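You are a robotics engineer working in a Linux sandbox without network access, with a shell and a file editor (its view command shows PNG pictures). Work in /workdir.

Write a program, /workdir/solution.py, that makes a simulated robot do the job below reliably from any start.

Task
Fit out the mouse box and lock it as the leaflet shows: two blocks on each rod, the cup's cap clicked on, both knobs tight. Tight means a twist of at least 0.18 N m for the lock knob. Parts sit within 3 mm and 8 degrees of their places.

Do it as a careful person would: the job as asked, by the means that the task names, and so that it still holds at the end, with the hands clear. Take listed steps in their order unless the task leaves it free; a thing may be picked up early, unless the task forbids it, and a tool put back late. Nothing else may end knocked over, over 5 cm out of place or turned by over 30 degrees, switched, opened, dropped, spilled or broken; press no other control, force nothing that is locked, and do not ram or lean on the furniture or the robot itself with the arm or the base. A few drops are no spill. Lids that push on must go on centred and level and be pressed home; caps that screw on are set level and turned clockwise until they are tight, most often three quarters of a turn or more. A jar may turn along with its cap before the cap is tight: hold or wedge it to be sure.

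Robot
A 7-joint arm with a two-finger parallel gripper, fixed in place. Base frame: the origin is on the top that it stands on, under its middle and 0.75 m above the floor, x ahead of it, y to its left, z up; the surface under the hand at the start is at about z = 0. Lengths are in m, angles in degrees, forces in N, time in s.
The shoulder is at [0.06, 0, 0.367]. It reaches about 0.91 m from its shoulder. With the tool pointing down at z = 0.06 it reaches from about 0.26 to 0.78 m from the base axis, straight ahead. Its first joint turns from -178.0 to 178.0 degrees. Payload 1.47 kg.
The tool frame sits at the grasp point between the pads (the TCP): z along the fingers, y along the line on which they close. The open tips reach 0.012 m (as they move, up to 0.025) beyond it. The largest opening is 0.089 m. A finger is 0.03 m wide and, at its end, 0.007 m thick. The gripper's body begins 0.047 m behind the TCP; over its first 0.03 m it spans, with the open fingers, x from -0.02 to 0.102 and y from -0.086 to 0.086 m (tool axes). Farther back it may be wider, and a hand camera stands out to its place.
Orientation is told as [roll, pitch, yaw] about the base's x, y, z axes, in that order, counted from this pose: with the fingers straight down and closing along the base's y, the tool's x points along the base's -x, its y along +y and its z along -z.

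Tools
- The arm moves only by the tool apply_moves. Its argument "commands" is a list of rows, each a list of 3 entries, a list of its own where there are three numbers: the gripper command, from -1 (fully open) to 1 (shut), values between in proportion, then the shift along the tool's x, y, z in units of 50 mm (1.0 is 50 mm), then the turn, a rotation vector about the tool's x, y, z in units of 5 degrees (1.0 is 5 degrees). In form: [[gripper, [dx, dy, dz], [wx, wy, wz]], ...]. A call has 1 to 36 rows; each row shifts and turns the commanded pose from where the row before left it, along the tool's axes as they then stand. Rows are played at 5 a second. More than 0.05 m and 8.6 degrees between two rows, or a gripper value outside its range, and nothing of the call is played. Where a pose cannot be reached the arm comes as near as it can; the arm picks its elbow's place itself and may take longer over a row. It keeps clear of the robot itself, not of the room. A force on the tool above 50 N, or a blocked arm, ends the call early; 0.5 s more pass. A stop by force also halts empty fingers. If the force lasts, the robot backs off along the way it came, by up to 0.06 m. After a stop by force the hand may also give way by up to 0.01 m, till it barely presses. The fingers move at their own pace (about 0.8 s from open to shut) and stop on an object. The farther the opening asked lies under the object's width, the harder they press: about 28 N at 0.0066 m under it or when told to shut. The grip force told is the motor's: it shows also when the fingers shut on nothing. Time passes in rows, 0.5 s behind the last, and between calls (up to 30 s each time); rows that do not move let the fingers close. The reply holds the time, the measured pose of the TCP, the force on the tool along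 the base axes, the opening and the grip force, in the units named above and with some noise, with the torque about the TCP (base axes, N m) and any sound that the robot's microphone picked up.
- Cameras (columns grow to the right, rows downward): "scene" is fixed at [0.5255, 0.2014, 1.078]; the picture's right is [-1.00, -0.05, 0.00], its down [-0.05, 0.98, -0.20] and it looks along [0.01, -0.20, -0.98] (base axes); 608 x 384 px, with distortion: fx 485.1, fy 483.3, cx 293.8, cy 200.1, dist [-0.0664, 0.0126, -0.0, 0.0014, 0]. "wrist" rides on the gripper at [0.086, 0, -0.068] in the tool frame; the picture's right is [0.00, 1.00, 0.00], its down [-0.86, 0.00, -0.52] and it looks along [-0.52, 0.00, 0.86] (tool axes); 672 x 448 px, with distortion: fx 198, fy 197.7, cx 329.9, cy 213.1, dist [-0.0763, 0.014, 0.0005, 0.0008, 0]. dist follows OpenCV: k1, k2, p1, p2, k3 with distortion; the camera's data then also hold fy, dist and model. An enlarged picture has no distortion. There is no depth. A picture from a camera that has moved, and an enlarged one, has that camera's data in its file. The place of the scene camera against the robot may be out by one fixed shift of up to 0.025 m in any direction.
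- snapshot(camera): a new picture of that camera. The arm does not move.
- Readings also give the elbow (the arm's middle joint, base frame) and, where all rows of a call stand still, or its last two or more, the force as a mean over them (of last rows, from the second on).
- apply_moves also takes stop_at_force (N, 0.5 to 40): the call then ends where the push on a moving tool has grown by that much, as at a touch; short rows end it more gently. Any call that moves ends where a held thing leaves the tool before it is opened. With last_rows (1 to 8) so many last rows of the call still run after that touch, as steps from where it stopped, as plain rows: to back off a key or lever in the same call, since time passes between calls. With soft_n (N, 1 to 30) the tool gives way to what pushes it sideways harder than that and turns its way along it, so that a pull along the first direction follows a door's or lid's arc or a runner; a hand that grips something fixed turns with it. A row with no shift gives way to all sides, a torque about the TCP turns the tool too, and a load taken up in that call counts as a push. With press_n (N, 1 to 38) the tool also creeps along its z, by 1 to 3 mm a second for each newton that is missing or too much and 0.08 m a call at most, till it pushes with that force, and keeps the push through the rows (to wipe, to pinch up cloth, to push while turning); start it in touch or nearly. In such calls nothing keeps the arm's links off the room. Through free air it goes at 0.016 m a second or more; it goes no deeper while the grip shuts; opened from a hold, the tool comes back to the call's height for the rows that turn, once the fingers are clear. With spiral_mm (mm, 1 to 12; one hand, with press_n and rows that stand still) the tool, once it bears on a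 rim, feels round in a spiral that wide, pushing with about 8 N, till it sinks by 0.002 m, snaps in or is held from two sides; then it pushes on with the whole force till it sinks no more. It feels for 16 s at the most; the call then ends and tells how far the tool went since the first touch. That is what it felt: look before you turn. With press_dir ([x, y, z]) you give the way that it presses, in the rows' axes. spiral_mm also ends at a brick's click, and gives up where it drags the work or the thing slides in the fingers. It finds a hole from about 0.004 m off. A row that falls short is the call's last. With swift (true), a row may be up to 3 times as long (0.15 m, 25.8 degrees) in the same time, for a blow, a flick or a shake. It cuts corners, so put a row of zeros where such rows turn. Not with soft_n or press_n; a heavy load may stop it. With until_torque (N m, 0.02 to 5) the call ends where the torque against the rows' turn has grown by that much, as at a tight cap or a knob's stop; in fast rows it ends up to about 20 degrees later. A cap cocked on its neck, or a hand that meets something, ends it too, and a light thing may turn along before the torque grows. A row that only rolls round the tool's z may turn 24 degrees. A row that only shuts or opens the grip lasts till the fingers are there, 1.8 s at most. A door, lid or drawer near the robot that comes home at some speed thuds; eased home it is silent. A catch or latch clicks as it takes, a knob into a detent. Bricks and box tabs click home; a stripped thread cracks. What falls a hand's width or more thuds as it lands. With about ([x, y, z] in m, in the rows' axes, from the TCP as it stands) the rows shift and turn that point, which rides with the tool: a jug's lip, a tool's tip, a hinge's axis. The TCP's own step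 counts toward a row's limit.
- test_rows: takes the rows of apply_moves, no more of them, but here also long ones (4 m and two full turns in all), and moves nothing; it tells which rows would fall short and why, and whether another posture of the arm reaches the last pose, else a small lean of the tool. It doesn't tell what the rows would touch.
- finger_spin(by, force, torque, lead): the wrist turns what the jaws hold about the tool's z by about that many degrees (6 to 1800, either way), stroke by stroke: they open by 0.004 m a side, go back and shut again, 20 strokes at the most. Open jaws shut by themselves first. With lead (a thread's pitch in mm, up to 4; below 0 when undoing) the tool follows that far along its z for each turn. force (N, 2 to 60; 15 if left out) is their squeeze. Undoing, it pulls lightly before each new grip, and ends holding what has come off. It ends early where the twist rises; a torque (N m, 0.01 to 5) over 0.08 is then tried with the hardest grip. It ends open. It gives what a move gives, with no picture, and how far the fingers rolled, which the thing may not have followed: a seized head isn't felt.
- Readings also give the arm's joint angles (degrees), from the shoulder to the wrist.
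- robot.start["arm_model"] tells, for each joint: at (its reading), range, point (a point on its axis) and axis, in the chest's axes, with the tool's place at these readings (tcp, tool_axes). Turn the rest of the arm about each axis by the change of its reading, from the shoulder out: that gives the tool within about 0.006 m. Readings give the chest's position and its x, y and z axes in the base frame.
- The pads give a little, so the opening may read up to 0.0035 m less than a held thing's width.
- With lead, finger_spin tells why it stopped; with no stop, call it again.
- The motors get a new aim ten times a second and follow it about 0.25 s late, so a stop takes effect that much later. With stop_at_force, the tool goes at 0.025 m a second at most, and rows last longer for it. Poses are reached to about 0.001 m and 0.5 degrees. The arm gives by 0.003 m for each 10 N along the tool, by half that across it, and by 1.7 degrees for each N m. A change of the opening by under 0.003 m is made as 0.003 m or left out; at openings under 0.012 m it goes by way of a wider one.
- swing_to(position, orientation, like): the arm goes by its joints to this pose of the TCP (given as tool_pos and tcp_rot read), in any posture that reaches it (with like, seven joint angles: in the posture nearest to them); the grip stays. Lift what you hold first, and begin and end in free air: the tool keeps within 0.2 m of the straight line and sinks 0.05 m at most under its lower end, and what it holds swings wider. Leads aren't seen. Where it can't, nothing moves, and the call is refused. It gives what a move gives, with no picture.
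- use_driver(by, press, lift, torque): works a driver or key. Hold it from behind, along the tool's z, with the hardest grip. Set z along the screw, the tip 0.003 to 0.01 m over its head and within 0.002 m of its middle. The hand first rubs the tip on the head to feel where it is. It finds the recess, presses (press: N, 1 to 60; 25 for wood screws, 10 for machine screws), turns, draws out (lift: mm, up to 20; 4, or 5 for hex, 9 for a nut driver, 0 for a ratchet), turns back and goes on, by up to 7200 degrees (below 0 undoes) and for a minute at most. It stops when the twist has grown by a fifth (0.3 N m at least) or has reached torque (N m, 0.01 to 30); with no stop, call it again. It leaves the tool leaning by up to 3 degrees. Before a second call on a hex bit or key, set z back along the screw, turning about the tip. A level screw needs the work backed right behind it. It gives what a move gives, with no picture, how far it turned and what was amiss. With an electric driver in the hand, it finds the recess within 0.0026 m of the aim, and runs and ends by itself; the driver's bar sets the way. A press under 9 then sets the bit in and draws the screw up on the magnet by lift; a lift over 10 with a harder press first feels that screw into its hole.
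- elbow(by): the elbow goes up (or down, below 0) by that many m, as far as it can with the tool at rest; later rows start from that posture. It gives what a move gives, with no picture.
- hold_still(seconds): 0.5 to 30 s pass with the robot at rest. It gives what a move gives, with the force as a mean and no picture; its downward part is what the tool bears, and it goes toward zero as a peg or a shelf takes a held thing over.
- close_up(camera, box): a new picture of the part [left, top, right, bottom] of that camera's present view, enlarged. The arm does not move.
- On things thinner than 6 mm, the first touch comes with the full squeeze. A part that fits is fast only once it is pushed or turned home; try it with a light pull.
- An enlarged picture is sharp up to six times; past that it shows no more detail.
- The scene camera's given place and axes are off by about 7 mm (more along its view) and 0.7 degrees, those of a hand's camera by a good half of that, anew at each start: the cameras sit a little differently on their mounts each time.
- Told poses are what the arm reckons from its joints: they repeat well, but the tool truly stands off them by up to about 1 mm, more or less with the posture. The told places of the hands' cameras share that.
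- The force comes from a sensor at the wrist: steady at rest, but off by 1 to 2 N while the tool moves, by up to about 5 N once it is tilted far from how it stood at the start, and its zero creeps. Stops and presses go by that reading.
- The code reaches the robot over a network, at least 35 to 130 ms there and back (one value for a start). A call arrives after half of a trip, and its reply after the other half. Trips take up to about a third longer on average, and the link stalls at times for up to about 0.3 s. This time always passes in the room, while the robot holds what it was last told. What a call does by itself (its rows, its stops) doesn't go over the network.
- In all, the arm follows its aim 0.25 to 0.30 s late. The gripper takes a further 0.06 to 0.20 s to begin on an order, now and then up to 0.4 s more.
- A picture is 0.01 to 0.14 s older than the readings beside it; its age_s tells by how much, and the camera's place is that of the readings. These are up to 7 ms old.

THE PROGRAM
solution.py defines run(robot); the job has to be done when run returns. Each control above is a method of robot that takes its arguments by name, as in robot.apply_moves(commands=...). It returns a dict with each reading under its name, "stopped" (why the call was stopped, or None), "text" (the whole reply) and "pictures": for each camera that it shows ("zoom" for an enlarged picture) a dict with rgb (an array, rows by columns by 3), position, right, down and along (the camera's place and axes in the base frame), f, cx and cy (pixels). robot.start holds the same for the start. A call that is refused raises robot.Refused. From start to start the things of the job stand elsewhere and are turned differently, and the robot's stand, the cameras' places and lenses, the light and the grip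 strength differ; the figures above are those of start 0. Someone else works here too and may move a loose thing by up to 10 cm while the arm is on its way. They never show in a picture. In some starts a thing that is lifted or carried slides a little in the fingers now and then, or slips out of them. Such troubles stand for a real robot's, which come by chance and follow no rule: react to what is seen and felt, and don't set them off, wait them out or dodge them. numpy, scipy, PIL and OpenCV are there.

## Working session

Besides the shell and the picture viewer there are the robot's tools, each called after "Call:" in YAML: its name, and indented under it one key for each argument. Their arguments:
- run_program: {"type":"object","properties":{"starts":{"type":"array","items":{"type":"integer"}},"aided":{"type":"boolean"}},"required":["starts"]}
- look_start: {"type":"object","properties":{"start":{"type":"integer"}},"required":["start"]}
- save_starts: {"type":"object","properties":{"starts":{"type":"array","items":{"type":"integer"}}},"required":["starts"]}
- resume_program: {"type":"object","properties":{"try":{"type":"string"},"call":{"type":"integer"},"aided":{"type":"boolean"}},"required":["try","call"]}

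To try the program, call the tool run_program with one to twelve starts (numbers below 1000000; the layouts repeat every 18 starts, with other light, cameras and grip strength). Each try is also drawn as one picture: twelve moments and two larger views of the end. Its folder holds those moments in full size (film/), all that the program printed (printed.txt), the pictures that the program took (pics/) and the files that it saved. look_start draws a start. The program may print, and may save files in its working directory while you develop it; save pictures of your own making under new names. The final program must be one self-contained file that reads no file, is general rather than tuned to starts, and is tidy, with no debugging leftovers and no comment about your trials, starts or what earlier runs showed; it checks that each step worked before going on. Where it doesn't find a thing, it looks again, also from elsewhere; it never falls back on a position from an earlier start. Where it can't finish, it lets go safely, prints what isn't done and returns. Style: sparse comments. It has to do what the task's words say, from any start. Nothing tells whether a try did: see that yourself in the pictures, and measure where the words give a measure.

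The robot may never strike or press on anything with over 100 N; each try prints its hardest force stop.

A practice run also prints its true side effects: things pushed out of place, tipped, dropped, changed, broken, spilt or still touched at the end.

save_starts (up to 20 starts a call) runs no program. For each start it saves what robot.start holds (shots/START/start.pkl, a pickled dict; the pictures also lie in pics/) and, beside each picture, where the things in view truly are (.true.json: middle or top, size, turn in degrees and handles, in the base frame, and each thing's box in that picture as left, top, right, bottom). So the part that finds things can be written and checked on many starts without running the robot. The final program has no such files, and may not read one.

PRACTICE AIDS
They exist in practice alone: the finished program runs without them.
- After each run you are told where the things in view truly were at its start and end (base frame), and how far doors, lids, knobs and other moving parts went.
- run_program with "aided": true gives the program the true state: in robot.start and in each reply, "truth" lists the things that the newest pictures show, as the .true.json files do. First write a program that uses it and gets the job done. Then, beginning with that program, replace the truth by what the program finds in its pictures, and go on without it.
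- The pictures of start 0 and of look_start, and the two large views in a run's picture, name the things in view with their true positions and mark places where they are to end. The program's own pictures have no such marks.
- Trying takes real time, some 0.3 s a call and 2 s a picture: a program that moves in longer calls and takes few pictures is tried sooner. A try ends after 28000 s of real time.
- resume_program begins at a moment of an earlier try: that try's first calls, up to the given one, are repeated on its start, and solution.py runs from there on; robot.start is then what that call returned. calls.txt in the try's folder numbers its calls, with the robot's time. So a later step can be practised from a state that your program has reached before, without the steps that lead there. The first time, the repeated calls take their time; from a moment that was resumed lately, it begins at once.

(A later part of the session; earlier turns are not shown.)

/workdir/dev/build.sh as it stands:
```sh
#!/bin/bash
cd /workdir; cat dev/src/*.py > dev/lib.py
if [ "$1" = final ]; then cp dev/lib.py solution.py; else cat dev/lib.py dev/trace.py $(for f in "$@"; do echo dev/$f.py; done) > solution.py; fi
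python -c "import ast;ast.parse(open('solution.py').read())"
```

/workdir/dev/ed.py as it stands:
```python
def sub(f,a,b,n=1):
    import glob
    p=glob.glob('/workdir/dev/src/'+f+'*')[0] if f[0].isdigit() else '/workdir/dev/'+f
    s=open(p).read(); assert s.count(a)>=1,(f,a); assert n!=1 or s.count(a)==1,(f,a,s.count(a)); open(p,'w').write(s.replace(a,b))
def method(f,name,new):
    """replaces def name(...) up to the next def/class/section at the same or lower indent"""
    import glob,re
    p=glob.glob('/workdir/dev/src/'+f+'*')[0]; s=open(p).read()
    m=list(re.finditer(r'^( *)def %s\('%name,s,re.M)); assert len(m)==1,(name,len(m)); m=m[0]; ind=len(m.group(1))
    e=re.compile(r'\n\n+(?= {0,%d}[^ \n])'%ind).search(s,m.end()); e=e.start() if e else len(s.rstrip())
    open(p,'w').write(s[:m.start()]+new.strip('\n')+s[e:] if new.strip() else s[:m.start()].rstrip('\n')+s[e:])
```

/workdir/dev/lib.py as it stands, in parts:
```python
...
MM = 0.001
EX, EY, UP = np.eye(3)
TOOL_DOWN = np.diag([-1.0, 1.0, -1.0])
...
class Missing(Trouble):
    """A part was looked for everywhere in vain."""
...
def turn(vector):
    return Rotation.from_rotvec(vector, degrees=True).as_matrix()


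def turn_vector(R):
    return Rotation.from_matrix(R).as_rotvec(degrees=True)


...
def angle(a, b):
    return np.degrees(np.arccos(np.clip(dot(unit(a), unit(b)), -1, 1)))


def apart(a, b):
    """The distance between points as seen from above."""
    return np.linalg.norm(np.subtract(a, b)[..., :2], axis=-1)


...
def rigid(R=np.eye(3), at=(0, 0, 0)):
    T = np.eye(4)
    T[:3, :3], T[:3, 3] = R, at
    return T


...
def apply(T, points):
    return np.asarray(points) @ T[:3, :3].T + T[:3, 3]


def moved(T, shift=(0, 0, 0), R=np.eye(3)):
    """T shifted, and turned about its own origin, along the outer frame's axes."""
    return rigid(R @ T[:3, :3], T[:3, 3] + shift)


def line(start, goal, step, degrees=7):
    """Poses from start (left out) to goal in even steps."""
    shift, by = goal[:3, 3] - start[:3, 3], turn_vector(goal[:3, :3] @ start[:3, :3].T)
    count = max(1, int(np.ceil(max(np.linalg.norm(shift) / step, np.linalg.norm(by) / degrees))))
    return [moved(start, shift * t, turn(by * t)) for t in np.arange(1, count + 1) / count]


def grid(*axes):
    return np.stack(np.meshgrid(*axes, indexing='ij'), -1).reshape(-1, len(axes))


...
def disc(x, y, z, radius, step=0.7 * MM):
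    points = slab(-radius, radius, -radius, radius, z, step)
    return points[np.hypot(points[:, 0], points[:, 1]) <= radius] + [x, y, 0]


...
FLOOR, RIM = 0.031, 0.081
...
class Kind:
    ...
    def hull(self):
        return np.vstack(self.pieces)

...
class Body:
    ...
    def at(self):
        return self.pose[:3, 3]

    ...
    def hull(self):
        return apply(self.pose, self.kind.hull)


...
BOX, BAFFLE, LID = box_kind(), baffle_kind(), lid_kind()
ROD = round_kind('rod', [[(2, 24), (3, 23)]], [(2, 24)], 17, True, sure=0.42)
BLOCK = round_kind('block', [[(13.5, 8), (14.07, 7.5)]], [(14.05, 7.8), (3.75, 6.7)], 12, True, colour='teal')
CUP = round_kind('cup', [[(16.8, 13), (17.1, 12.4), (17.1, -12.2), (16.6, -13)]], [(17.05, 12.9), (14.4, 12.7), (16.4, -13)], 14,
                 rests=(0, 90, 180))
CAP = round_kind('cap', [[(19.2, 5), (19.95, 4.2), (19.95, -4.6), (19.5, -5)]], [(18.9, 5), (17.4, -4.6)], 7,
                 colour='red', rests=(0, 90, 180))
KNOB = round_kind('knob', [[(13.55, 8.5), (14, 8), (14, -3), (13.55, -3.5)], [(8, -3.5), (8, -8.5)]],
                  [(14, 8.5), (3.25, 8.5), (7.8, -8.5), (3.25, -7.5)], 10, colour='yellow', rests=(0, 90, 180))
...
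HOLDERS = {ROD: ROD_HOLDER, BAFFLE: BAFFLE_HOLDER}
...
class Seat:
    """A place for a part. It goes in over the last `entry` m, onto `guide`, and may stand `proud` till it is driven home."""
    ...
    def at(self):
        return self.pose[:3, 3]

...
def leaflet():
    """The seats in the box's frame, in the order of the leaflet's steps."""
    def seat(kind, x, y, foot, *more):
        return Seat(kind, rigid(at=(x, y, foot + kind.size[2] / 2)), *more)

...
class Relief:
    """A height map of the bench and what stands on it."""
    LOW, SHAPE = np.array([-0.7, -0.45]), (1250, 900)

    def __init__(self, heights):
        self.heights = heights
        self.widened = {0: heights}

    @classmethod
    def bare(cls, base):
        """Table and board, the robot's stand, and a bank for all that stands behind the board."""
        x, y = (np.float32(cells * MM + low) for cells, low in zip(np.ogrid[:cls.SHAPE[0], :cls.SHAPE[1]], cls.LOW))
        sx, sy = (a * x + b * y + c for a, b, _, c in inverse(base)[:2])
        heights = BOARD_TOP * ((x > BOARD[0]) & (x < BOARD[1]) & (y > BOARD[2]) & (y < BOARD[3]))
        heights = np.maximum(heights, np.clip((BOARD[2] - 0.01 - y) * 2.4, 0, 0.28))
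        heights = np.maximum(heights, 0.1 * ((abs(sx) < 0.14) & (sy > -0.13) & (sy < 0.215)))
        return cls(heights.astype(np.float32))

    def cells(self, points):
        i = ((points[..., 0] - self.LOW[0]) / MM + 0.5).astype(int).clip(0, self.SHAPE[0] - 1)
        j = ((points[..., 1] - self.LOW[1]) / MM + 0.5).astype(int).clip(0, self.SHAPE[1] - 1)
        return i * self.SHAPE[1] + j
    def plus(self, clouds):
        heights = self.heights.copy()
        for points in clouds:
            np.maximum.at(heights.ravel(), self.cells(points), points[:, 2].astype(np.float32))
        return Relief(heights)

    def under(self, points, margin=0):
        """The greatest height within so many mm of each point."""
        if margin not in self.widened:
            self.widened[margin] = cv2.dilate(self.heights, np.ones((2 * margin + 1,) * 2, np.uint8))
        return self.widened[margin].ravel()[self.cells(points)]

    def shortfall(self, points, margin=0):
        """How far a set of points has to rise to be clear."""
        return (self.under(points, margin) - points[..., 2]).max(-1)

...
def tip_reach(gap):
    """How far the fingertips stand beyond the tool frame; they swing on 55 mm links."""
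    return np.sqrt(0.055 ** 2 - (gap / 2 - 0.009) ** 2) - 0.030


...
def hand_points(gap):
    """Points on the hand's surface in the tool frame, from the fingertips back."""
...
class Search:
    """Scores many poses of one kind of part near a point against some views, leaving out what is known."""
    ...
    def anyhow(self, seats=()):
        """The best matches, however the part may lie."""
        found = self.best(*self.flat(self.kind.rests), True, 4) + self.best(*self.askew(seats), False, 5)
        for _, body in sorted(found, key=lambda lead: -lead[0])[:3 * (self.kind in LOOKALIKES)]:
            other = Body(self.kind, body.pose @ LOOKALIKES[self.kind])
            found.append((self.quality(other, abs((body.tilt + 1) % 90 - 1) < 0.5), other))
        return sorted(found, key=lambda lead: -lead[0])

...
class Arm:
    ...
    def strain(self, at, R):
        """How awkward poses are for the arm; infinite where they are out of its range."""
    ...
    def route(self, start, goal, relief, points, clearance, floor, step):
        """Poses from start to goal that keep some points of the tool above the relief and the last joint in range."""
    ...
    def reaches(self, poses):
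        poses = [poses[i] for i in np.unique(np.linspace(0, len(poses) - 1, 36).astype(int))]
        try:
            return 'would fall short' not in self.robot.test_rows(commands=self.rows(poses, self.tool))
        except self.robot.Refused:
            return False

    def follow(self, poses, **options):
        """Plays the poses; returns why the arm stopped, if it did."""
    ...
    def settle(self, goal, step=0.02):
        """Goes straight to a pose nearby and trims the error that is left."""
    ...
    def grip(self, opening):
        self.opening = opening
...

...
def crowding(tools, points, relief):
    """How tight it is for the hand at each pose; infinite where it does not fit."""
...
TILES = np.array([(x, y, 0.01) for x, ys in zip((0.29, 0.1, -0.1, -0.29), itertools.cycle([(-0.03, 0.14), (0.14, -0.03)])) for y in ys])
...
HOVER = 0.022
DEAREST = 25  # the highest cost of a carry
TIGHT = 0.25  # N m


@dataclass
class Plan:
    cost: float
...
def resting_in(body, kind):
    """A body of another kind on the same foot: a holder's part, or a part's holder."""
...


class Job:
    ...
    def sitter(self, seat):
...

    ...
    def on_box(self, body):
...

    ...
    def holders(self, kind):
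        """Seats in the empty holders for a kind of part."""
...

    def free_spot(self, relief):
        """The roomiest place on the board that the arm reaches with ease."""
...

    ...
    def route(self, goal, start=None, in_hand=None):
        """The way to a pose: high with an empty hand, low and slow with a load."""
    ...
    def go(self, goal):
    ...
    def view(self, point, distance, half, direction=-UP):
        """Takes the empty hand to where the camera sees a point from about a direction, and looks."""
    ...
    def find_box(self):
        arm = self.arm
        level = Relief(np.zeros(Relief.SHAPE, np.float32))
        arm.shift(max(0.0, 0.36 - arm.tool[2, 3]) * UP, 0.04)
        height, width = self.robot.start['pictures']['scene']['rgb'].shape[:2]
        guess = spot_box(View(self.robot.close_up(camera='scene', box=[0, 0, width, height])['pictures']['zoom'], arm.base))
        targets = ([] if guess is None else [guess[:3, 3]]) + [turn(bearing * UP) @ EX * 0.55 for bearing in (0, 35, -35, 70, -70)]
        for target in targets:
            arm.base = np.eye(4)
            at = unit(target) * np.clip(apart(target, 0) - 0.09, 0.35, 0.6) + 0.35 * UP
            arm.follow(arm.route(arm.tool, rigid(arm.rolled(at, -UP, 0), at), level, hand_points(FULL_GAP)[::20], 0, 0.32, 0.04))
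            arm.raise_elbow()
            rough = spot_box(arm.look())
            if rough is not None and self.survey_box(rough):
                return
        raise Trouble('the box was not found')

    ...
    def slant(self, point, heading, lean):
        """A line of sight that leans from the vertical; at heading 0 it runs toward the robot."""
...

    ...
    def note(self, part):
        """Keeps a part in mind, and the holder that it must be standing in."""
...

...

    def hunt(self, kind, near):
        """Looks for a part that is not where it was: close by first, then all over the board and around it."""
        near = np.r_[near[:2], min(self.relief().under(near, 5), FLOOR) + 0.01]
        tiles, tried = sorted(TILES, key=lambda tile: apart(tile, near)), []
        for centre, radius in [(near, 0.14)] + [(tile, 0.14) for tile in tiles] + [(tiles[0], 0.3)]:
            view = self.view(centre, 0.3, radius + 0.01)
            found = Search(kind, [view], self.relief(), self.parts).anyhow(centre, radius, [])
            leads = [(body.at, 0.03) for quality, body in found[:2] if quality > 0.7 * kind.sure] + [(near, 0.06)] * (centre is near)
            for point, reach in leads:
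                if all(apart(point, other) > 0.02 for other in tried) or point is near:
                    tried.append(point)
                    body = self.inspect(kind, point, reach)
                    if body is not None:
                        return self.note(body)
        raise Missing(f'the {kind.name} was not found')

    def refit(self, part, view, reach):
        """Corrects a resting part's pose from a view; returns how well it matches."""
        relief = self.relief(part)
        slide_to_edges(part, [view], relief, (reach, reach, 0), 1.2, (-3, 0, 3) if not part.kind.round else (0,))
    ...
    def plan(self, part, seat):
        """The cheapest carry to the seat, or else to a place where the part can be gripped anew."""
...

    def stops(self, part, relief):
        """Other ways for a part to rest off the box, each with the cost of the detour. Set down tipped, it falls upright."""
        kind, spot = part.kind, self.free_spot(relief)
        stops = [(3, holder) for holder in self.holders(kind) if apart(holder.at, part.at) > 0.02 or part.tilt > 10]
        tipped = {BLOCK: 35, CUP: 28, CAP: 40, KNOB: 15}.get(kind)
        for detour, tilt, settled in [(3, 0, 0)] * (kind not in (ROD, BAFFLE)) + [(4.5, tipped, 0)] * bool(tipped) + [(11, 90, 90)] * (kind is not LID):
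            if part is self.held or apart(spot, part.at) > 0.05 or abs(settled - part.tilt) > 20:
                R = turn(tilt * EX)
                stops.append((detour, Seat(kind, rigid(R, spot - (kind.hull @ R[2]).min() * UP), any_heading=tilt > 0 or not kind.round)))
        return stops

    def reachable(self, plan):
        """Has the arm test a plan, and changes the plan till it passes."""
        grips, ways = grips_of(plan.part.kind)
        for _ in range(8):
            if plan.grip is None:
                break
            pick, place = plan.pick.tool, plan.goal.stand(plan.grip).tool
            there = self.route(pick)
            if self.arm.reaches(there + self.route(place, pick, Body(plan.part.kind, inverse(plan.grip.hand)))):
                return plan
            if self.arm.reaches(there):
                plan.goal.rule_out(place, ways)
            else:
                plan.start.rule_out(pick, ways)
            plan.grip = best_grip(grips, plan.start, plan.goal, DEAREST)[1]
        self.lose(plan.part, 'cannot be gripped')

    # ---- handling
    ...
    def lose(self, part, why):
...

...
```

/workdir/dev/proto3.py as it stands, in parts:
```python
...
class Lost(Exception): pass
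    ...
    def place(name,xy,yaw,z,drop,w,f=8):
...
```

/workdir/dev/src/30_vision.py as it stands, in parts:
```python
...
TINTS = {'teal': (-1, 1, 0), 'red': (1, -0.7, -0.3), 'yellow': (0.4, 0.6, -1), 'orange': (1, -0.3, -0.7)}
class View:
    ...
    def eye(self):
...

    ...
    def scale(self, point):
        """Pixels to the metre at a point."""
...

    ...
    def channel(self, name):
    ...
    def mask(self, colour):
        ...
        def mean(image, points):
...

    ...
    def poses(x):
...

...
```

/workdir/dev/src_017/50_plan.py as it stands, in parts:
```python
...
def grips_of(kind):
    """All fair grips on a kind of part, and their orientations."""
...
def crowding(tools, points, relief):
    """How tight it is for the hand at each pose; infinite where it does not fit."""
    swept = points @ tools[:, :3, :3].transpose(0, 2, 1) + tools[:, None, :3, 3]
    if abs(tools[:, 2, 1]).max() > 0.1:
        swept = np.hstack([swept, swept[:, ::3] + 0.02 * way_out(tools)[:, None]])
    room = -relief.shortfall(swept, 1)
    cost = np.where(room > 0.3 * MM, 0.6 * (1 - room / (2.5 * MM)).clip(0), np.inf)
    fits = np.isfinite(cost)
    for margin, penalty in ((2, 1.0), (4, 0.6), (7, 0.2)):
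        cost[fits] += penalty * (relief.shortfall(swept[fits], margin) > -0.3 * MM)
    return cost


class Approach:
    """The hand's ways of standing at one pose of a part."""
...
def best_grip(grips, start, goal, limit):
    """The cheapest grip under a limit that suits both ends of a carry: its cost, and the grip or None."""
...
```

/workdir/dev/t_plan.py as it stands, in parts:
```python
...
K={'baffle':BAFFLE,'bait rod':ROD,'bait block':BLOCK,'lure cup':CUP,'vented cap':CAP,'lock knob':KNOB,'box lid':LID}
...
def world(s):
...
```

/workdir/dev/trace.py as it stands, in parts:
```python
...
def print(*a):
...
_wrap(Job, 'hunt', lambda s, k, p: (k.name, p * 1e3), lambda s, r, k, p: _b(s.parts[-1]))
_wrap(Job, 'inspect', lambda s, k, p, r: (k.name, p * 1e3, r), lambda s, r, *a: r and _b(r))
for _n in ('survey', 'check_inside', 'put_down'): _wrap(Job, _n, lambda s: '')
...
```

```bash
cd /workdir && export OMP_NUM_THREADS=1 OPENBLAS_NUM_THREADS=1 && cat > /tmp/e.py <<'EOF'
import sys; sys.path.insert(0,'/workdir/dev')
from ed import *
method('30','cue','''
    def cue(self, kind, point):
        """The pixels that a part near a point could take up: those of its colour, thin bright lines for a rod, else the pale ones."""
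        def brush(width):
            return cv2.getStructuringElement(cv2.MORPH_ELLIPSE, (int(width * self.scale(point)) | 1,) * 2)

        grey = self.channel('grey')
        if kind.colour:
            return self.mask(kind.colour)
        if kind is ROD:
            return cv2.dilate(np.float32(cv2.morphologyEx(grey, cv2.MORPH_TOPHAT, brush(0.008)) > 0.2), brush(0.003))
        pale = (grey > np.percentile(grey, 75) - 0.4) * (1 - np.max([self.mask(colour) for colour in TINTS], 0))
        return cv2.morphologyEx(np.float32(pale), cv2.MORPH_CLOSE, brush(0.032))
''')
EOF
python /tmp/e.py && dev/build.sh && python dev/t_leads.py 017 cup; cut -c1-130 dev/out/leads.txt;  NP=2 python dev/t_hunt.py 017 cup; grep -E "XX| t  0" dev/out/hunt.txt | cut -c1-150; ls dev/*.py
```

```text
19
18 420 cup    [([-40, -9, 49], 103)] good #0 0.70 bad 0.05 [131. -26.  45.] 1s
18 459 cup    [([-175, 161, 17], 180)] good #0 1.00 bad 0.32 [-133.   65.   45.] 1s
18 495 cup    [([-175, 172, 21], 90)] good #0 0.98 bad 0.55 [-126.   63.   45.] 1s
18 539 cup    [([-174, 179, 17], 0)] good #0 1.00 bad 0.34 [-131.   62.   45.] 1s
18 569 cup    [([-178, 172, 21], 90)] good #0 0.94 bad 0.52 [-126.   60.   45.] 1s
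19 261 cup    [([7, 1, 48], 90)] good #0 0.94 bad - 1s
19 301 cup    [([-158, 187, 18], 180)] good #0 1.00 bad 0.36 [-209.   61.   22.] 1s
19 332 cup    [([-167, 179, 22], 90)] good #0 0.94 bad 0.33 [-132.   60.   45.] 1s
19 373 cup    [([-156, 176, 18], 180)] good #0 1.00 bad 0.33 [-132.   61.   45.] 1s
19 413 cup    [([-165, 179, 22], 90)] good #0 0.94 bad 0.31 [-130.   63.   45.] 1s
20 311 cup    [([5, -5, 49], 22)] good #0 0.79 bad - 1s
21 363 cup    [([-1, -2, 47], 90)] good #0 0.92 bad - 1s
21 406 cup    [([-196, 78, 17], 0)] good #0 0.95 bad 0.38 [-191.  112.   22.] 1s
24 413 cup    [([-2, -3, 49], 19)] good #0 0.74 bad - 1s
27 370 cup    [([-47, 47, 48], 90)] good #0 0.82 bad - 1s
27 402 cup    [([-168, 192, 18], 180)] good #0 1.00 bad 0.37 [-128.   60.   46.] 1s
27 432 cup    [([-169, 180, 22], 90)] good #0 0.97 bad 0.30 [-125.   32.   46.] 1s
27 474 cup    [([-155, 174, 18], 180)] good #0 1.00 bad 0.30 [-129.   64.   46.] 1s
27 505 cup    [([-164, 182, 22], 90)] good #0 0.94 bad 0.31 [-126.   35.   46.] 1s
30 cases; wrong 0
   18 548 cup    in  true [-174  179   17] t  0 good 0.76 [-1.5 -0.6 -0.4] dt1 bad 0.64 [-175  178   18] t180  4s
   21 416 cup    out true [-196   78   17] t  0 good -1.00  bad 0.20 [-262  120   18] t180  4s
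   21 425 cup    in  true [-196   78   17] t  0 good 0.84 [-0.5  0.1  1.2] dt0 bad 0.76 [-197   78   18] t180  4s
dev/ba0.py
dev/base.py
dev/crops.py
dev/drop.py
dev/drops.py
dev/ds.py
dev/e1.py
dev/ed.py
dev/fit0.py
dev/fit1.py
dev/hand_tab.py
dev/handgeo.py
dev/lay2.py
dev/lib.py
dev/mont.py
dev/pic.py
dev/proto.py
dev/proto2.py
dev/proto3.py
dev/rect.py
dev/rv.py
dev/sheet.py
dev/t_bend.py
dev/t_box0.py
dev/t_box1.py
dev/t_box2.py
dev/t_box3.py
dev/t_cal.py
dev/t_dims.py
dev/t_hand.py
dev/t_hand2.py
dev/t_hold.py
dev/t_hunt.py
dev/t_k.py
dev/t_leads.py
dev/t_meas.py
dev/t_one.py
dev/t_part.py
dev/t_plan.py
dev/t_ref.py
dev/t_shape.py
dev/t_shape2.py
dev/t_shape3.py
dev/t_shape4.py
dev/t_slide.py
dev/t_vent.py
dev/trace.py
```

```bash
cd /workdir && export OMP_NUM_THREADS=1 OPENBLAS_NUM_THREADS=1 && cat dev/t_plan.py && cat > /tmp/e.py <<'EOF'
import sys; sys.path.insert(0,'/workdir/dev')
from ed import *
method('60','inspect','''
    def ground(self, point):
        """Where a small part would lie under a point."""
        return np.r_[point[:2], min(self.relief().under(point, 5), FLOOR) + 0.01]

    def inspect(self, kind, point, radius, top):
        """Looks for a part near a point from three more sides; returns it, or None."""
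        half = radius + kind.size.max() / 2
        views = [self.view(point, max(0.19, 2 * half), half, self.slant(point, heading, 24)) for heading in (-60, 180, 60)]
        seats = [seat for seat in self.seats() + self.holders(kind)
                 if seat.kind is kind and apart(seat.at, point) < half and not self.sitter(seat)]
        found = Search(kind, [top, *views], self.relief(), self.parts + self.fixtures, point, radius).anyhow(seats)
        return found[0][1] if found and found[0][0] > FOUND else None
''')
method('60','hunt','''
    def hunt(self, kind, near):
        """Looks for a part that is not where it was: close by first, then in the box, all over the board and around it."""
        places = [(apply(self.box.pose, side * 0.055 * EX), 0.09, 0.085) for side in (1, -1)] + [(tile, 0.14, 0) for tile in TILES]
        places.sort(key=lambda place: apart(place[0], near))
        tried = []
        for centre, radius, closely in [(near, 0.14, 0.06), *places, *[(tile * 1.4, 0.25, 0) for tile in TILES[[0, 1, -2, -1]]]]:
            centre = self.ground(centre)
            top = self.view(centre, np.clip(2.1 * radius, 0.2, 0.36), radius + 0.01)
            found = Search(kind, [top], self.relief(), self.parts + self.fixtures, centre, radius).anyhow()
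            leads = [(body.at, 0.045) for quality, body in found[:3] if quality > 0.3]
            for point, reach in leads + [(centre, closely)] * bool(closely):
                if point is centre or all(apart(point, other) > 0.02 for other in tried):
                    tried.append(point)
                    body = self.inspect(kind, self.ground(point) if point[2] < 0.06 else point, reach, top)
                    if body is not None:
                        return self.note(body)
        raise Missing(f'the {kind.name} was not found')
''')
sub('60',"TIGHT = 0.25","FOUND = 0.47  # the least quality of a part that is found again\nTIGHT = 0.25")
sub('60',"""        self.lose(plan.part, 'cannot be gripped')
""","""        self.drag(plan.part)
        self.lose(plan.part, 'could not be gripped where it lay')

    def plan_drag(self, part):
        \"\"\"A pose with the closed fingertips on a part that is hemmed in, and a shift to where it can be gripped.\"\"\"
        relief, hand, cloud = self.relief(part), hand_points(0), part.cloud
        alone = Relief(np.full(Relief.SHAPE, -1, np.float32)).plus([cloud])
        R = Rotation.from_euler('yxz', grid([-20, 0, 20], [-20, 0, 20], range(0, 360, 15)), degrees=True).as_matrix() @ TOOL_DOWN
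        offsets = disc(0, 0, 0, 0.0125, 0.00625)
        tools = np.array([rigid(one, part.at + offset - tip_reach(0) * one[:, 2]) for one in R for offset in offsets])
        tools[:, 2, 3] += alone.shortfall(hand[:150] @ tools[:, :3, :3].transpose(0, 2, 1) + tools[:, None, :3, 3])
        costs = (np.tile(apart(offsets, 0), len(R)) / 0.008 + angle(tools[:, :3, 2], -UP) / 15
                 + self.arm.strain(tools[:, :3, 3], tools[:, :3, :3]) + crowding(tools, hand[::9], relief))
        order = np.argsort(costs)[:min(200, np.isfinite(costs).sum())]
        tools, costs, cloud, moves = tools[order], costs[order], cloud[::len(cloud) // 600], []

        def jammed(shift):
            return (relief.under(cloud + shift) > cloud[:, 2] + 0.002).mean()

        for direction in turn(np.outer(range(0, 360, 15), UP)) @ EX:
            total = costs
            for length in range(0, 85, 4):
                shift = direction * length * MM
                total = np.maximum(total, costs + crowding(tools + rigid(0 * R[0], shift) * [[1], [1], [1], [0]], hand[::3], relief))
                if jammed(shift) > jammed(0) + 0.005 or not np.isfinite(total).any():
                    break
                if length % 12 == 4 and length > 4:
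                    moves.append((total.min() + length / 30, tools[total.argmin()], shift))
        return moves

    def drag(self, part):
        pass
""")
sub('trace.py',"lambda s, k, p, r: (k.name, p * 1e3, r)","lambda s, k, p, r, top: (k.name, p * 1e3, r)")
EOF
python /tmp/e.py && dev/build.sh
```

```text
from lay2 import *
import time
np.set_printoptions(precision=2,suppress=True,linewidth=170)
K={'baffle':BAFFLE,'bait rod':ROD,'bait block':BLOCK,'lure cup':CUP,'vented cap':CAP,'lock knob':KNOB,'box lid':LID}
class R: pass
def world(s):
    r=R(); r.start=pickle.load(open('shots/%d/start.pkl'%s,'rb')); arm=Arm(r); arm.base=inverse(truebox(s)); parts=[]
    for t in truth(s):
        if t['name'] in K:
            k=K[t['name']]; c=np.array(t['centre']); c[2]=.005+k.size[2]/2
            parts.append(Body(k,arm.base@rigid(turn((t['yaw']+180)*UP),c)))
    return arm,parts
def desc(arm,st,b):
    T=st.tool; y=np.degrees(np.arctan2(-T[0,1],T[1,1]))%360; ro=arm.roll(T[:3,3],T[:3,:3]); re=arm.posture(T[:3,3],T[:3,2])[1]
    return 'c%.1f yaw%3.0f lean%2.0f J7 %4.0f reach %.2f op %2.0f'%(st.cost,y,angle(T[:3,2],-UP),ro,re,st.opening*1e3)
if __name__=='__main__':
  for k in K.values(): t=time.time(); g,w=grips_of(k); print(k.name,len(g),len(w),round(time.time()-t,1))
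  print(len(hand_points(.03)))
  for s in range(18):
    arm,parts=world(s); T=arm.tool; print(s); ('J7',arm.roll(T[:3,3],T[:3,:3]),arm.reading['joint angles'][6],apply(inverse(arm.base),arm.posture(T[:3,3],T[:3,2])[3]),arm.reading['elbow'])
    bare=Relief.bare(arm.base).plus([BOX.cloud]); todo=list(parts)
    for seat in leaflet():
        b=[p for p in todo if p.kind is seat.kind]
        if not b: continue
        b=b[0]; todo.remove(b); t=time.time(); rel=bare.plus([p.cloud for p in parts if p is not b]); g,w=grips_of(b.kind)
        A,B=Approach(arm,b.kind,b.pose,rel,w),Approach(arm,b.kind,seat.pose,rel,w); c,gr=best_grip(g,A,B,14)
        if gr and c<.5: pass
        elif gr: print('%-6s %.1f'%(b.kind.name,c),'w%2.0f'%(gr.width*1e3),(inverse(gr.hand)[:3,3]*1e3).round(),'|',desc(arm,A.stand(gr),b),'|',desc(arm,B.stand(gr),b),'%.1fs'%(time.time()-t))
        else: print(b.kind.name,'none',time.time()-t)
        b.pose=seat.pose
```

```bash
cd /workdir && export OMP_NUM_THREADS=1 OPENBLAS_NUM_THREADS=1 && cat > /tmp/e.py <<'EOF'
import sys; sys.path.insert(0,'/workdir/dev')
from ed import *
method('60','plan_drag','')
method('60','drag','''
    def drag(self, part):
        """Slides a part that is hemmed in to a better place, under the closed fingertips."""
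        arm = self.arm
        for tool, shift in plan_drags(arm, part, self.relief(part))[:6]:
            above = moved(tool, 0.05 * UP)
            if arm.reaches(self.route(above) + [tool, moved(tool, shift)]):
                arm.opening = 0
                self.go(above)
                arm.settle(moved(tool, 0.012 * UP))
                arm.shift(-0.024 * UP, 0.002, stop_at_force=3)
                arm.shift(shift, 0.003, press_n=4, press_dir=(-arm.tool[2, :3]).tolist(), stop_at_force=10)
                arm.shift(0.07 * UP)
                part.pose = moved(part.pose, shift)
                return
''')
open('/workdir/dev/src/50_plan.py','a').write('''

def fingertip_poses(arm, part, relief):
    """The best poses of the closed hand on top of a part, and their costs."""
    hand = hand_points(0)
    turns = Rotation.from_euler('yxz', grid([-20, 0, 20], [-20, 0, 20], range(0, 360, 15)), degrees=True).as_matrix() @ TOOL_DOWN
    offsets = disc(0, 0, 0, 0.0125, 0.00625)
    tools = np.array([rigid(R, part.at + offset - tip_reach(0) * R[:, 2]) for R in turns for offset in offsets])
    alone = Relief(np.full(Relief.SHAPE, -1, np.float32)).plus([part.cloud])
    tools[:, 2, 3] += alone.shortfall(carried(hand[:150], tools))
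    costs = np.tile(apart(offsets, 0), len(turns)) / 0.008 + angle(tools[:, :3, 2], -UP) / 15
    costs += arm.strain(tools[:, :3, 3], tools[:, :3, :3]) + crowding(tools, hand[::9], relief)
    order = np.argsort(costs)[:min(150, np.isfinite(costs).sum())]
    return tools[order], costs[order]


def plan_drags(arm, part, relief):
    """Ways to slide a part under the fingertips, the best first: the tool's pose on it, and the shift."""
    (tools, costs), (grips, ways), drags = fingertip_poses(arm, part, relief), grips_of(part.kind), []
    cloud = part.cloud[::len(part.cloud) // 600]

    def jammed(shift):
        return (relief.under(cloud + shift) > cloud[:, 2] + 0.002).mean()

    for direction in turn(np.outer(range(0, 360, 15), UP)) @ EX if len(tools) else ():
        total, farthest = costs, None
        for length in np.arange(0, 0.061, 0.004):
            shift, there = direction * length, tools.copy()
            there[:, :3, 3] += shift
            total = np.maximum(total, costs + crowding(there, hand_points(0)[::3], relief))
            if jammed(shift) > jammed(0) + 0.005 or np.isinf(total).all():
                break
            if length > 0.01:
                clutter = relief.under(cloud + shift, 12).mean() + relief.under(cloud + shift, 28).mean()
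                farthest = min(farthest or (np.inf,), (clutter / 0.01 + length / 0.05 + total.min(), tools[total.argmin()], shift), key=lambda drag: drag[0])
        drags += [farthest] * bool(farthest)
    ranked = []
    for cost, tool, shift in sorted(drags, key=lambda drag: drag[0])[:8]:
        there = Approach(arm, part.kind, moved(part.pose, shift), relief, ways)
        ranked.append((best_grip(grips, there, there, 20)[0] + 0.5 * cost, tool, shift))
    return [drag[1:] for drag in sorted(ranked, key=lambda drag: drag[0])]
''')
sub('10','''def moved(T,''','''def carried(points, poses):
    """Some points at each of many poses."""
    return points @ poses[:, :3, :3].transpose(0, 2, 1) + poses[:, None, :3, 3]


def moved(T,''')
sub('50',"swept = points @ tools[:, :3, :3].transpose(0, 2, 1) + tools[:, None, :3, 3]","swept = carried(points, tools)")
EOF
python /tmp/e.py && dev/build.sh && cat > dev/t_drag.py <<'EOF'
import sys; sys.path.insert(0,'/workdir/dev')
from t_plan import *
from multiprocessing import Pool
def one(a):
    name,i=a; rng=np.random.default_rng(i); s=(0,1,2)[i%3]; arm,parts=world(s); kind=[k for k in K.values() if k.name==name][0]
    r=R(); r.start=arm.robot.start; job=Job(r); job.arm=arm; job.bare=Relief.bare(arm.base); job.parts=parts
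    job.fixtures=[resting_in(p,HOLDERS[p.kind]) for p in parts if p.kind in HOLDERS]
    seats=leaflet(); idx=rng.choice([j for j,x in enumerate(seats) if x.kind is kind]); todo=list(parts)
    for seat in seats[:idx+1]:
        b=[p for p in todo if p.kind is seat.kind]
        if not b: b=[Body(seat.kind,np.eye(4))]; parts.append(b[0]); todo.append(b[0])
        b=b[0]; todo.remove(b); b.pose=seat.pose
    rel=job.relief(b)
    for _ in range(20000):
        tilt=rng.choice({ROD:[90],BAFFLE:[90],CAP:[0,180],BLOCK:[0,0,90]}.get(kind,[0,90,180]))
        Rm=turn((rng.uniform(0,360) if kind is not BAFFLE else rng.normal(0,3))*UP)@turn(tilt*EX); b.pose=rigid(Rm,[rng.uniform(-.107,.107),rng.uniform(-.067,.067),FLOOR-(kind.hull@Rm[2]).min()])
        if rel.shortfall(b.cloud)<.3*MM and job.on_box(b): break
    else: return name+' nopose'
    t=time.time(); p=job.plan(b,seat); out='%s L%d %s t%d yaw%3.0f cost %.1f %.0fs'%(name,s,(b.at*1e3).round()[:2],tilt,turn_vector(Rm@turn(-tilt*EX))[2]%180,p.cost,time.time()-t)
    for k in range(2):
        if p.grip: break
        t=time.time(); d=plan_drags(arm,b,rel)
        if not d: out+=' NODRAG'; break
        tool,shift=d[0]; b.pose=moved(b.pose,shift); p=job.plan(b,seat); out+=' | drag %s lean %.0f cost %.1f %.0fs'%((shift*1e3).round()[:2],angle(tool[:3,2],-UP),p.cost,time.time()-t)
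    return ('ok ' if p.grip else 'XX ')+out
if __name__=='__main__':
    cv2.setNumThreads(1); n=int(sys.argv[1])
    with Pool(2) as P:
        for name in sys.argv[2:]:
            res=P.map(one,[(name,i) for i in range(n)],1); print(name,'direct',sum(x.startswith('ok') and '|' not in x for x in res),'dragged',sum(x.startswith('ok') and '|' in x for x in res),'failed',sum(x.startswith('XX') for x in res))
            print('\n'.join(x for x in res if '|' in x or x.startswith('XX')))
EOF
time python dev/t_drag.py 20 baffle rod block cup cap
```

```text
baffle direct 0 dragged 0 failed 0

rod direct 7 dragged 9 failed 4
ok rod L1 [-16.  44.] t90 yaw112 cost 25.0 3s | drag [12.  0.] lean 0 cost 25.0 19s | drag [10. -6.] lean 0 cost 18.2 19s
XX rod L2 [ 67. -55.] t90 yaw107 cost 25.0 2s NODRAG
ok rod L1 [-26.  40.] t90 yaw 39 cost 25.0 3s | drag [16.  0.] lean 0 cost 25.0 23s | drag [12.  3.] lean 0 cost 18.0 21s
ok rod L2 [-57.  -9.] t90 yaw 55 cost 25.0 2s | drag [ 14. -14.] lean 0 cost 17.2 18s
ok rod L1 [64. -4.] t90 yaw116 cost 25.0 2s | drag [-21. -12.] lean 20 cost 19.8 11s
ok rod L1 [ 70. -47.] t90 yaw 75 cost 25.0 2s | drag [-24.   0.] lean 20 cost 25.0 9s | drag [8. 8.] lean 0 cost 18.8 14s
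ok rod L2 [ 2. 22.] t90 yaw133 cost 25.0 3s | drag [10.  6.] lean 0 cost 17.2 23s
XX rod L1 [ 67. -56.] t90 yaw103 cost 25.0 2s NODRAG
XX rod L2 [43. 48.] t90 yaw130 cost 25.0 2s | drag [19. -5.] lean 0 cost 25.0 22s | drag [12. -3.] lean 0 cost 25.0 21s
XX rod L1 [-87. -20.] t90 yaw155 cost 25.0 3s | drag [ -0. -12.] lean 20 cost 25.0 22s | drag [10.  6.] lean 28 cost 25.0 22s
ok rod L2 [-72.  -5.] t90 yaw 64 cost 25.0 3s | drag [12.  0.] lean 0 cost 25.0 11s | drag [  4. -15.] lean 20 cost 16.6 20s
ok rod L0 [-47. -56.] t90 yaw 78 cost 25.0 2s | drag [-8.  8.] lean 20 cost 18.7 16s
ok rod L1 [47. 38.] t90 yaw112 cost 25.0 3s | drag [-15.   4.] lean 0 cost 17.6 19s
block direct 14 dragged 6 failed 0
ok block L2 [ 36. -10.] t0 yaw156 cost 25.0 1s | drag [-12.   0.] lean 0 cost 2.4 6s
ok block L1 [38. -3.] t90 yaw177 cost 25.0 1s | drag [ -7. -27.] lean 0 cost 11.6 10s
ok block L2 [85. 50.] t0 yaw 82 cost 25.0 1s | drag [-35.  -9.] lean 0 cost 1.3 11s
ok block L2 [-92. -50.] t0 yaw154 cost 25.0 1s | drag [ 6. 10.] lean 0 cost 6.3 10s
ok block L0 [ 36. -52.] t0 yaw 83 cost 25.0 1s | drag [ 0. 16.] lean 0 cost 5.9 3s
ok block L1 [80. 47.] t0 yaw  8 cost 25.0 2s | drag [-23.  -6.] lean 0 cost 1.2 11s
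cup direct 11 dragged 4 failed 5
ok cup L0 [ 40. -15.] t90 yaw 54 cost 25.0 3s | drag [-20.   0.] lean 0 cost 11.9 5s
XX cup L0 [-6. 37.] t180 yaw 31 cost 25.0 2s | drag [10.  6.] lean 0 cost 25.0 4s | drag [-12.   0.] lean 0 cost 25.0 4s
ok cup L0 [-1. 35.] t180 yaw 67 cost 25.0 2s | drag [-10.   6.] lean 0 cost 23.3 5s
ok cup L2 [-39.  39.] t180 yaw175 cost 25.0 2s | drag [12.  3.] lean 0 cost 25.0 6s | drag [20.  0.] lean 0 cost 24.7 6s
XX cup L1 [-76.  33.] t180 yaw156 cost 25.0 2s | drag [11. 11.] lean 0 cost 25.0 12s | drag [12.  0.] lean 0 cost 25.0 13s
XX cup L0 [32. 50.] t180 yaw157 cost 25.0 2s | drag [-21. -12.] lean 0 cost 25.0 6s | drag [-12.   3.] lean 0 cost 25.0 5s
XX cup L1 [-89.  -8.] t0 yaw113 cost 25.0 2s NODRAG
XX cup L1 [ 5. 35.] t180 yaw 85 cost 25.0 2s | drag [-10.   6.] lean 0 cost 25.0 6s | drag [12.  0.] lean 0 cost 25.0 6s
ok cup L0 [-3. 30.] t180 yaw 43 cost 25.0 2s | drag [-8.  8.] lean 0 cost 22.0 4s
cap direct 5 dragged 4 failed 11
XX cap L0 [ 6. 38.] t180 yaw179 cost 25.0 1s | drag [-12.   3.] lean 0 cost 25.0 2s | drag [12.  0.] lean 0 cost 25.0 2s
XX cap L1 [-16.  44.] t180 yaw112 cost 25.0 1s | drag [12. -3.] lean 0 cost 25.0 3s | drag [12.  0.] lean 0 cost 25.0 3s
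XX cap L2 [-11.  41.] t180 yaw139 cost 25.0 1s | drag [12.  0.] lean 0 cost 25.0 3s | drag [12.  0.] lean 0 cost 25.0 3s
XX cap L0 [-6. 37.] t180 yaw 31 cost 25.0 1s | drag [10.  6.] lean 0 cost 25.0 2s | drag [-12.   0.] lean 0 cost 25.0 2s
XX cap L1 [-26.  40.] t180 yaw 39 cost 25.0 1s | drag [12.  3.] lean 0 cost 25.0 3s | drag [12.  0.] lean 0 cost 25.0 3s
XX cap L0 [-1. 35.] t180 yaw 67 cost 25.0 1s | drag [10.  6.] lean 0 cost 25.0 2s | drag [-12.   0.] lean 0 cost 25.0 3s
XX cap L1 [27. 39.] t180 yaw  5 cost 25.0 1s | drag [-19.   5.] lean 0 cost 25.0 3s | drag [10. -6.] lean 0 cost 25.0 3s
XX cap L2 [-39.  39.] t180 yaw175 cost 25.0 1s | drag [28.  0.] lean 0 cost 25.0 4s | drag [12.  3.] lean 0 cost 25.0 3s
ok cap L0 [-71.  36.] t0 yaw 96 cost 25.0 1s | drag [12.  3.] lean 0 cost 4.7 7s
ok cap L1 [72. 37.] t0 yaw 54 cost 25.0 1s | drag [-12.   3.] lean 0 cost 5.2 7s
XX cap L0 [42. 38.] t180 yaw134 cost 25.0 1s | drag [8. 8.] lean 0 cost 25.0 4s | drag [-10.  -6.] lean 0 cost 25.0 5s
XX cap L1 [40. 45.] t180 yaw164 cost 25.0 1s | drag [12. -3.] lean 0 cost 25.0 4s | drag [-12.  -3.] lean 0 cost 25.0 5s
ok cap L2 [-72.  43.] t0 yaw 92 cost 25.0 1s | drag [12.  0.] lean 0 cost 4.6 7s
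XX cap L1 [ 5. 35.] t180 yaw 85 cost 25.0 1s | drag [-10.   6.] lean 0 cost 25.0 2s | drag [-12.   0.] lean 0 cost 25.0 3s
ok cap L0 [75. 39.] t0 yaw  9 cost 25.0 1s | drag [-12.   0.] lean 0 cost 6.2 7s
real	6m39.391s
user	12m40.415s
sys	0m2.261s
```

```bash
cd /workdir && export OMP_NUM_THREADS=1 OPENBLAS_NUM_THREADS=1 && cat > /tmp/e.py <<'EOF'
import sys; sys.path.insert(0,'/workdir/dev')
from ed import *
method('50','plan_drags','''
def plan_drags(arm, part, relief):
    """Ways to slide a part under the fingertips to where it can be gripped, the best first: the tool's pose on it, and the change."""
    kind, (grips, ways), (tools, costs) = part.kind, grips_of(part.kind), fingertip_poses(arm, part, relief)
    unhindered = Approach(arm, kind, part.pose, Relief.level(part.hull[:, 2].min()), ways)
    grips = [best_grip([grip for grip in grips if grip.width == width], unhindered, unhindered, 20)[1]
             for width in {pinch.width for pinch in kind.pinches}]
    grips, cloud, drags = [grip for grip in grips if grip], part.cloud[::len(part.cloud) // 600], []

    def jammed(points):
        return (relief.under(points) > points[:, 2] + 0.002).mean()

    spins = (0, 1.5, -1.5, 5, -5, 12, -12) if kind in (ROD, BAFFLE) else (0,)
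    for heading, spin in itertools.product(range(0, 360, 20), spins) if len(tools) else ():
        total = costs
        for count in range(16):
            change = moved(rigid(at=part.at), count * 0.004 * turn(heading * UP) @ EX, turn(count * spin * UP)) @ rigid(at=-part.at)
            points, left = apply(change, cloud), np.isfinite(total)
            total = total.copy()
            total[left] = np.maximum(total[left], costs[left] + crowding(change @ tools[left], hand_points(0)[::3], relief))
            if jammed(points) > jammed(cloud) + 0.005 or np.isinf(total).all() or abs(count * spin) > 75:
                break
            if count % 3 == 0 < count:
                there = Approach(arm, kind, change @ part.pose, relief, ways)
                clutter = sum(relief.under(points, margin).mean() for margin in (6, 15, 28))
                cost = best_grip(grips, there, there, 16)[0] + 150 * clutter + 0.5 * total.min() + 0.1 * count
                drags.append((cost, tools[total.argmin()], change))
    return [drag[1:] for drag in sorted(drags, key=lambda drag: drag[0])]
''')
sub('50',"alone = Relief(np.full(Relief.SHAPE, -1, np.float32)).plus([part.cloud])","alone = Relief.level(-1).plus([part.cloud])")
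sub('50',"order = np.argsort(costs)[:min(150,","order = np.argsort(costs)[:min(100,")
sub('20',"""    @classmethod
    def bare(""","""    @classmethod
    def level(cls, height):
        return cls(np.full(cls.SHAPE, height, np.float32))

    @classmethod
    def bare(""")
sub('60',"level = Relief(np.zeros(Relief.SHAPE, np.float32))","level = Relief.level(0)")
method('60','drag','''
    def drag(self, part):
        """Slides a part that is hemmed in to a better place, under the closed fingertips."""
        arm = self.arm
        for tool, change in plan_drags(arm, part, self.relief(part))[:12]:
            above = moved(tool, 0.06 * UP)
            if arm.reaches(self.route(above) + [tool] + line(tool, change @ tool, 0.02)):
                arm.opening = 0
                self.go(above)
                arm.settle(moved(tool, 0.012 * UP))
                arm.shift(-0.024 * UP, 0.002, stop_at_force=3)
                arm.follow(line(arm.tool, change @ arm.tool, 0.003, 4), press_n=4, press_dir=(-arm.tool[2, :3]).tolist())
                arm.shift(0.07 * UP)
                part.pose = change @ part.pose
                return
''')
method('60','stops','''
    def stops(self, part, relief):
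        """Other ways for a part to rest off the box, each with the cost of the detour. Set down tipped, it falls upright."""
        kind, spot = part.kind, self.free_spot(relief)
        stops = [(3, holder) for holder in self.holders(kind) if apart(holder.at, part.at) > 0.02 or part.tilt > 10]
        for detour, tilt, settled in LAYINGS[kind]:
            if part is self.held or apart(spot, part.at) > 0.05 or abs(settled - part.tilt) > 20:
                R = turn(tilt * EX)
                stops.append((detour, Seat(kind, rigid(R, spot - (kind.hull @ R[2]).min() * UP), any_heading=tilt > 0 or not kind.round)))
        return stops
''')
sub('60',"TIGHT = 0.25  # N m\n","""TIGHT = 0.25  # N m
UPRIGHT, SIDEWAYS, UPSIDE_DOWN = (3, 0, 0), (11, 90, 90), (16, 180, 180)  # a detour's cost, the tilt when let go and when at rest
LAYINGS = {BAFFLE: [SIDEWAYS], ROD: [SIDEWAYS], BLOCK: [UPRIGHT, (4.5, 35, 0), SIDEWAYS], LID: [UPRIGHT],
           **{kind: [UPRIGHT, (4.5, tipped, 0), SIDEWAYS, UPSIDE_DOWN] for kind, tipped in ((CUP, 28), (CAP, 50), (KNOB, 15))}}
""")
sub('60',"DEAREST = 25","DEAREST = 28")
sub('t_drag.py',"tool,shift=d[0]; b.pose=moved(b.pose,shift);","tool,ch=d[0]; shift=apply(ch,b.at)-b.at; b.pose=ch@b.pose; out+=' | spin %.0f'%turn_vector(ch[:3,:3])[2];")
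sub('t_drag.py',"        if rel.shortfall","        if kind is BAFFLE: b.pose=rigid(turn(90*EX),[b.at[0],.0425,FLOOR+.002])\n        if kind is ROD and b.at[1]>.01 and i%3: continue\n        if kind is BAFFLE and abs(b.at[0])<.064 or rel.shortfall")
EOF
python /tmp/e.py && dev/build.sh && time python dev/t_drag.py 16 baffle rod cup cap
```

```text
baffle direct 10 dragged 6 failed 0
ok baffle L2 [49. 42.] t90 yaw  5 cost 28.0 3s | spin 0 | drag [-24.   0.] lean 0 cost 13.9 5s
ok baffle L1 [59. 42.] t90 yaw  1 cost 28.0 3s | spin 0 | drag [-24.   0.] lean 0 cost 15.2 5s
ok baffle L2 [-39.  42.] t90 yaw176 cost 28.0 3s | spin 0 | drag [12.  0.] lean 0 cost 13.9 5s
ok baffle L0 [-58.  42.] t90 yaw  5 cost 28.0 3s | spin 0 | drag [24.  0.] lean 0 cost 14.2 5s
ok baffle L1 [-54.  42.] t90 yaw175 cost 28.0 3s | spin 0 | drag [24.  0.] lean 0 cost 14.7 5s
ok baffle L2 [43. 42.] t90 yaw177 cost 28.0 2s | spin 0 | drag [-12.   0.] lean 0 cost 13.5 5s
rod direct 8 dragged 6 failed 2
ok rod L1 [-42.  -6.] t90 yaw104 cost 28.0 3s | spin -15 | drag [-11.  -4.] lean 20 cost 16.5 6s
XX rod L2 [ 67. -55.] t90 yaw107 cost 28.0 3s NODRAG
ok rod L1 [ 58. -41.] t90 yaw 69 cost 28.0 3s | spin -45 | drag [-34.  12.] lean 20 cost 28.0 5s | spin 5 | drag [9. 8.] lean 0 cost 17.7 7s
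ok rod L2 [-57.  -9.] t90 yaw 55 cost 28.0 3s | spin 0 | drag [ 12. -21.] lean 0 cost 18.2 6s
ok rod L1 [64. -4.] t90 yaw116 cost 28.0 3s | spin 9 | drag [-23.  -8.] lean 20 cost 18.8 5s
ok rod L1 [ 70. -47.] t90 yaw 75 cost 28.0 3s | spin -45 | drag [-34.  12.] lean 20 cost 21.9 4s
XX rod L1 [ 67. -56.] t90 yaw103 cost 28.0 3s NODRAG
ok rod L2 [-22.   1.] t90 yaw 85 cost 28.0 3s | spin 72 | drag [-12. -21.] lean 0 cost 16.1 6s
cup direct 13 dragged 2 failed 1
ok cup L0 [ 40. -15.] t90 yaw 54 cost 28.0 3s | spin 0 | drag [-11.  -4.] lean 0 cost 13.0 3s
ok cup L1 [-76.  33.] t180 yaw156 cost 28.0 3s | spin 0 | drag [23.  8.] lean 0 cost 16.8 3s
XX cup L1 [-89.  -8.] t0 yaw113 cost 28.0 2s NODRAG
cap direct 13 dragged 3 failed 0
ok cap L0 [-71.  36.] t0 yaw 96 cost 28.0 1s | spin 0 | drag [23.  8.] lean 0 cost 2.1 1s
ok cap L1 [72. 37.] t0 yaw 54 cost 28.0 1s | spin 0 | drag [-23.   8.] lean 0 cost 2.1 1s
ok cap L2 [-72.  43.] t0 yaw 92 cost 28.0 1s | spin 0 | drag [24.  0.] lean 0 cost 1.9 1s
real	1m54.410s
user	3m32.687s
sys	0m1.465s
```

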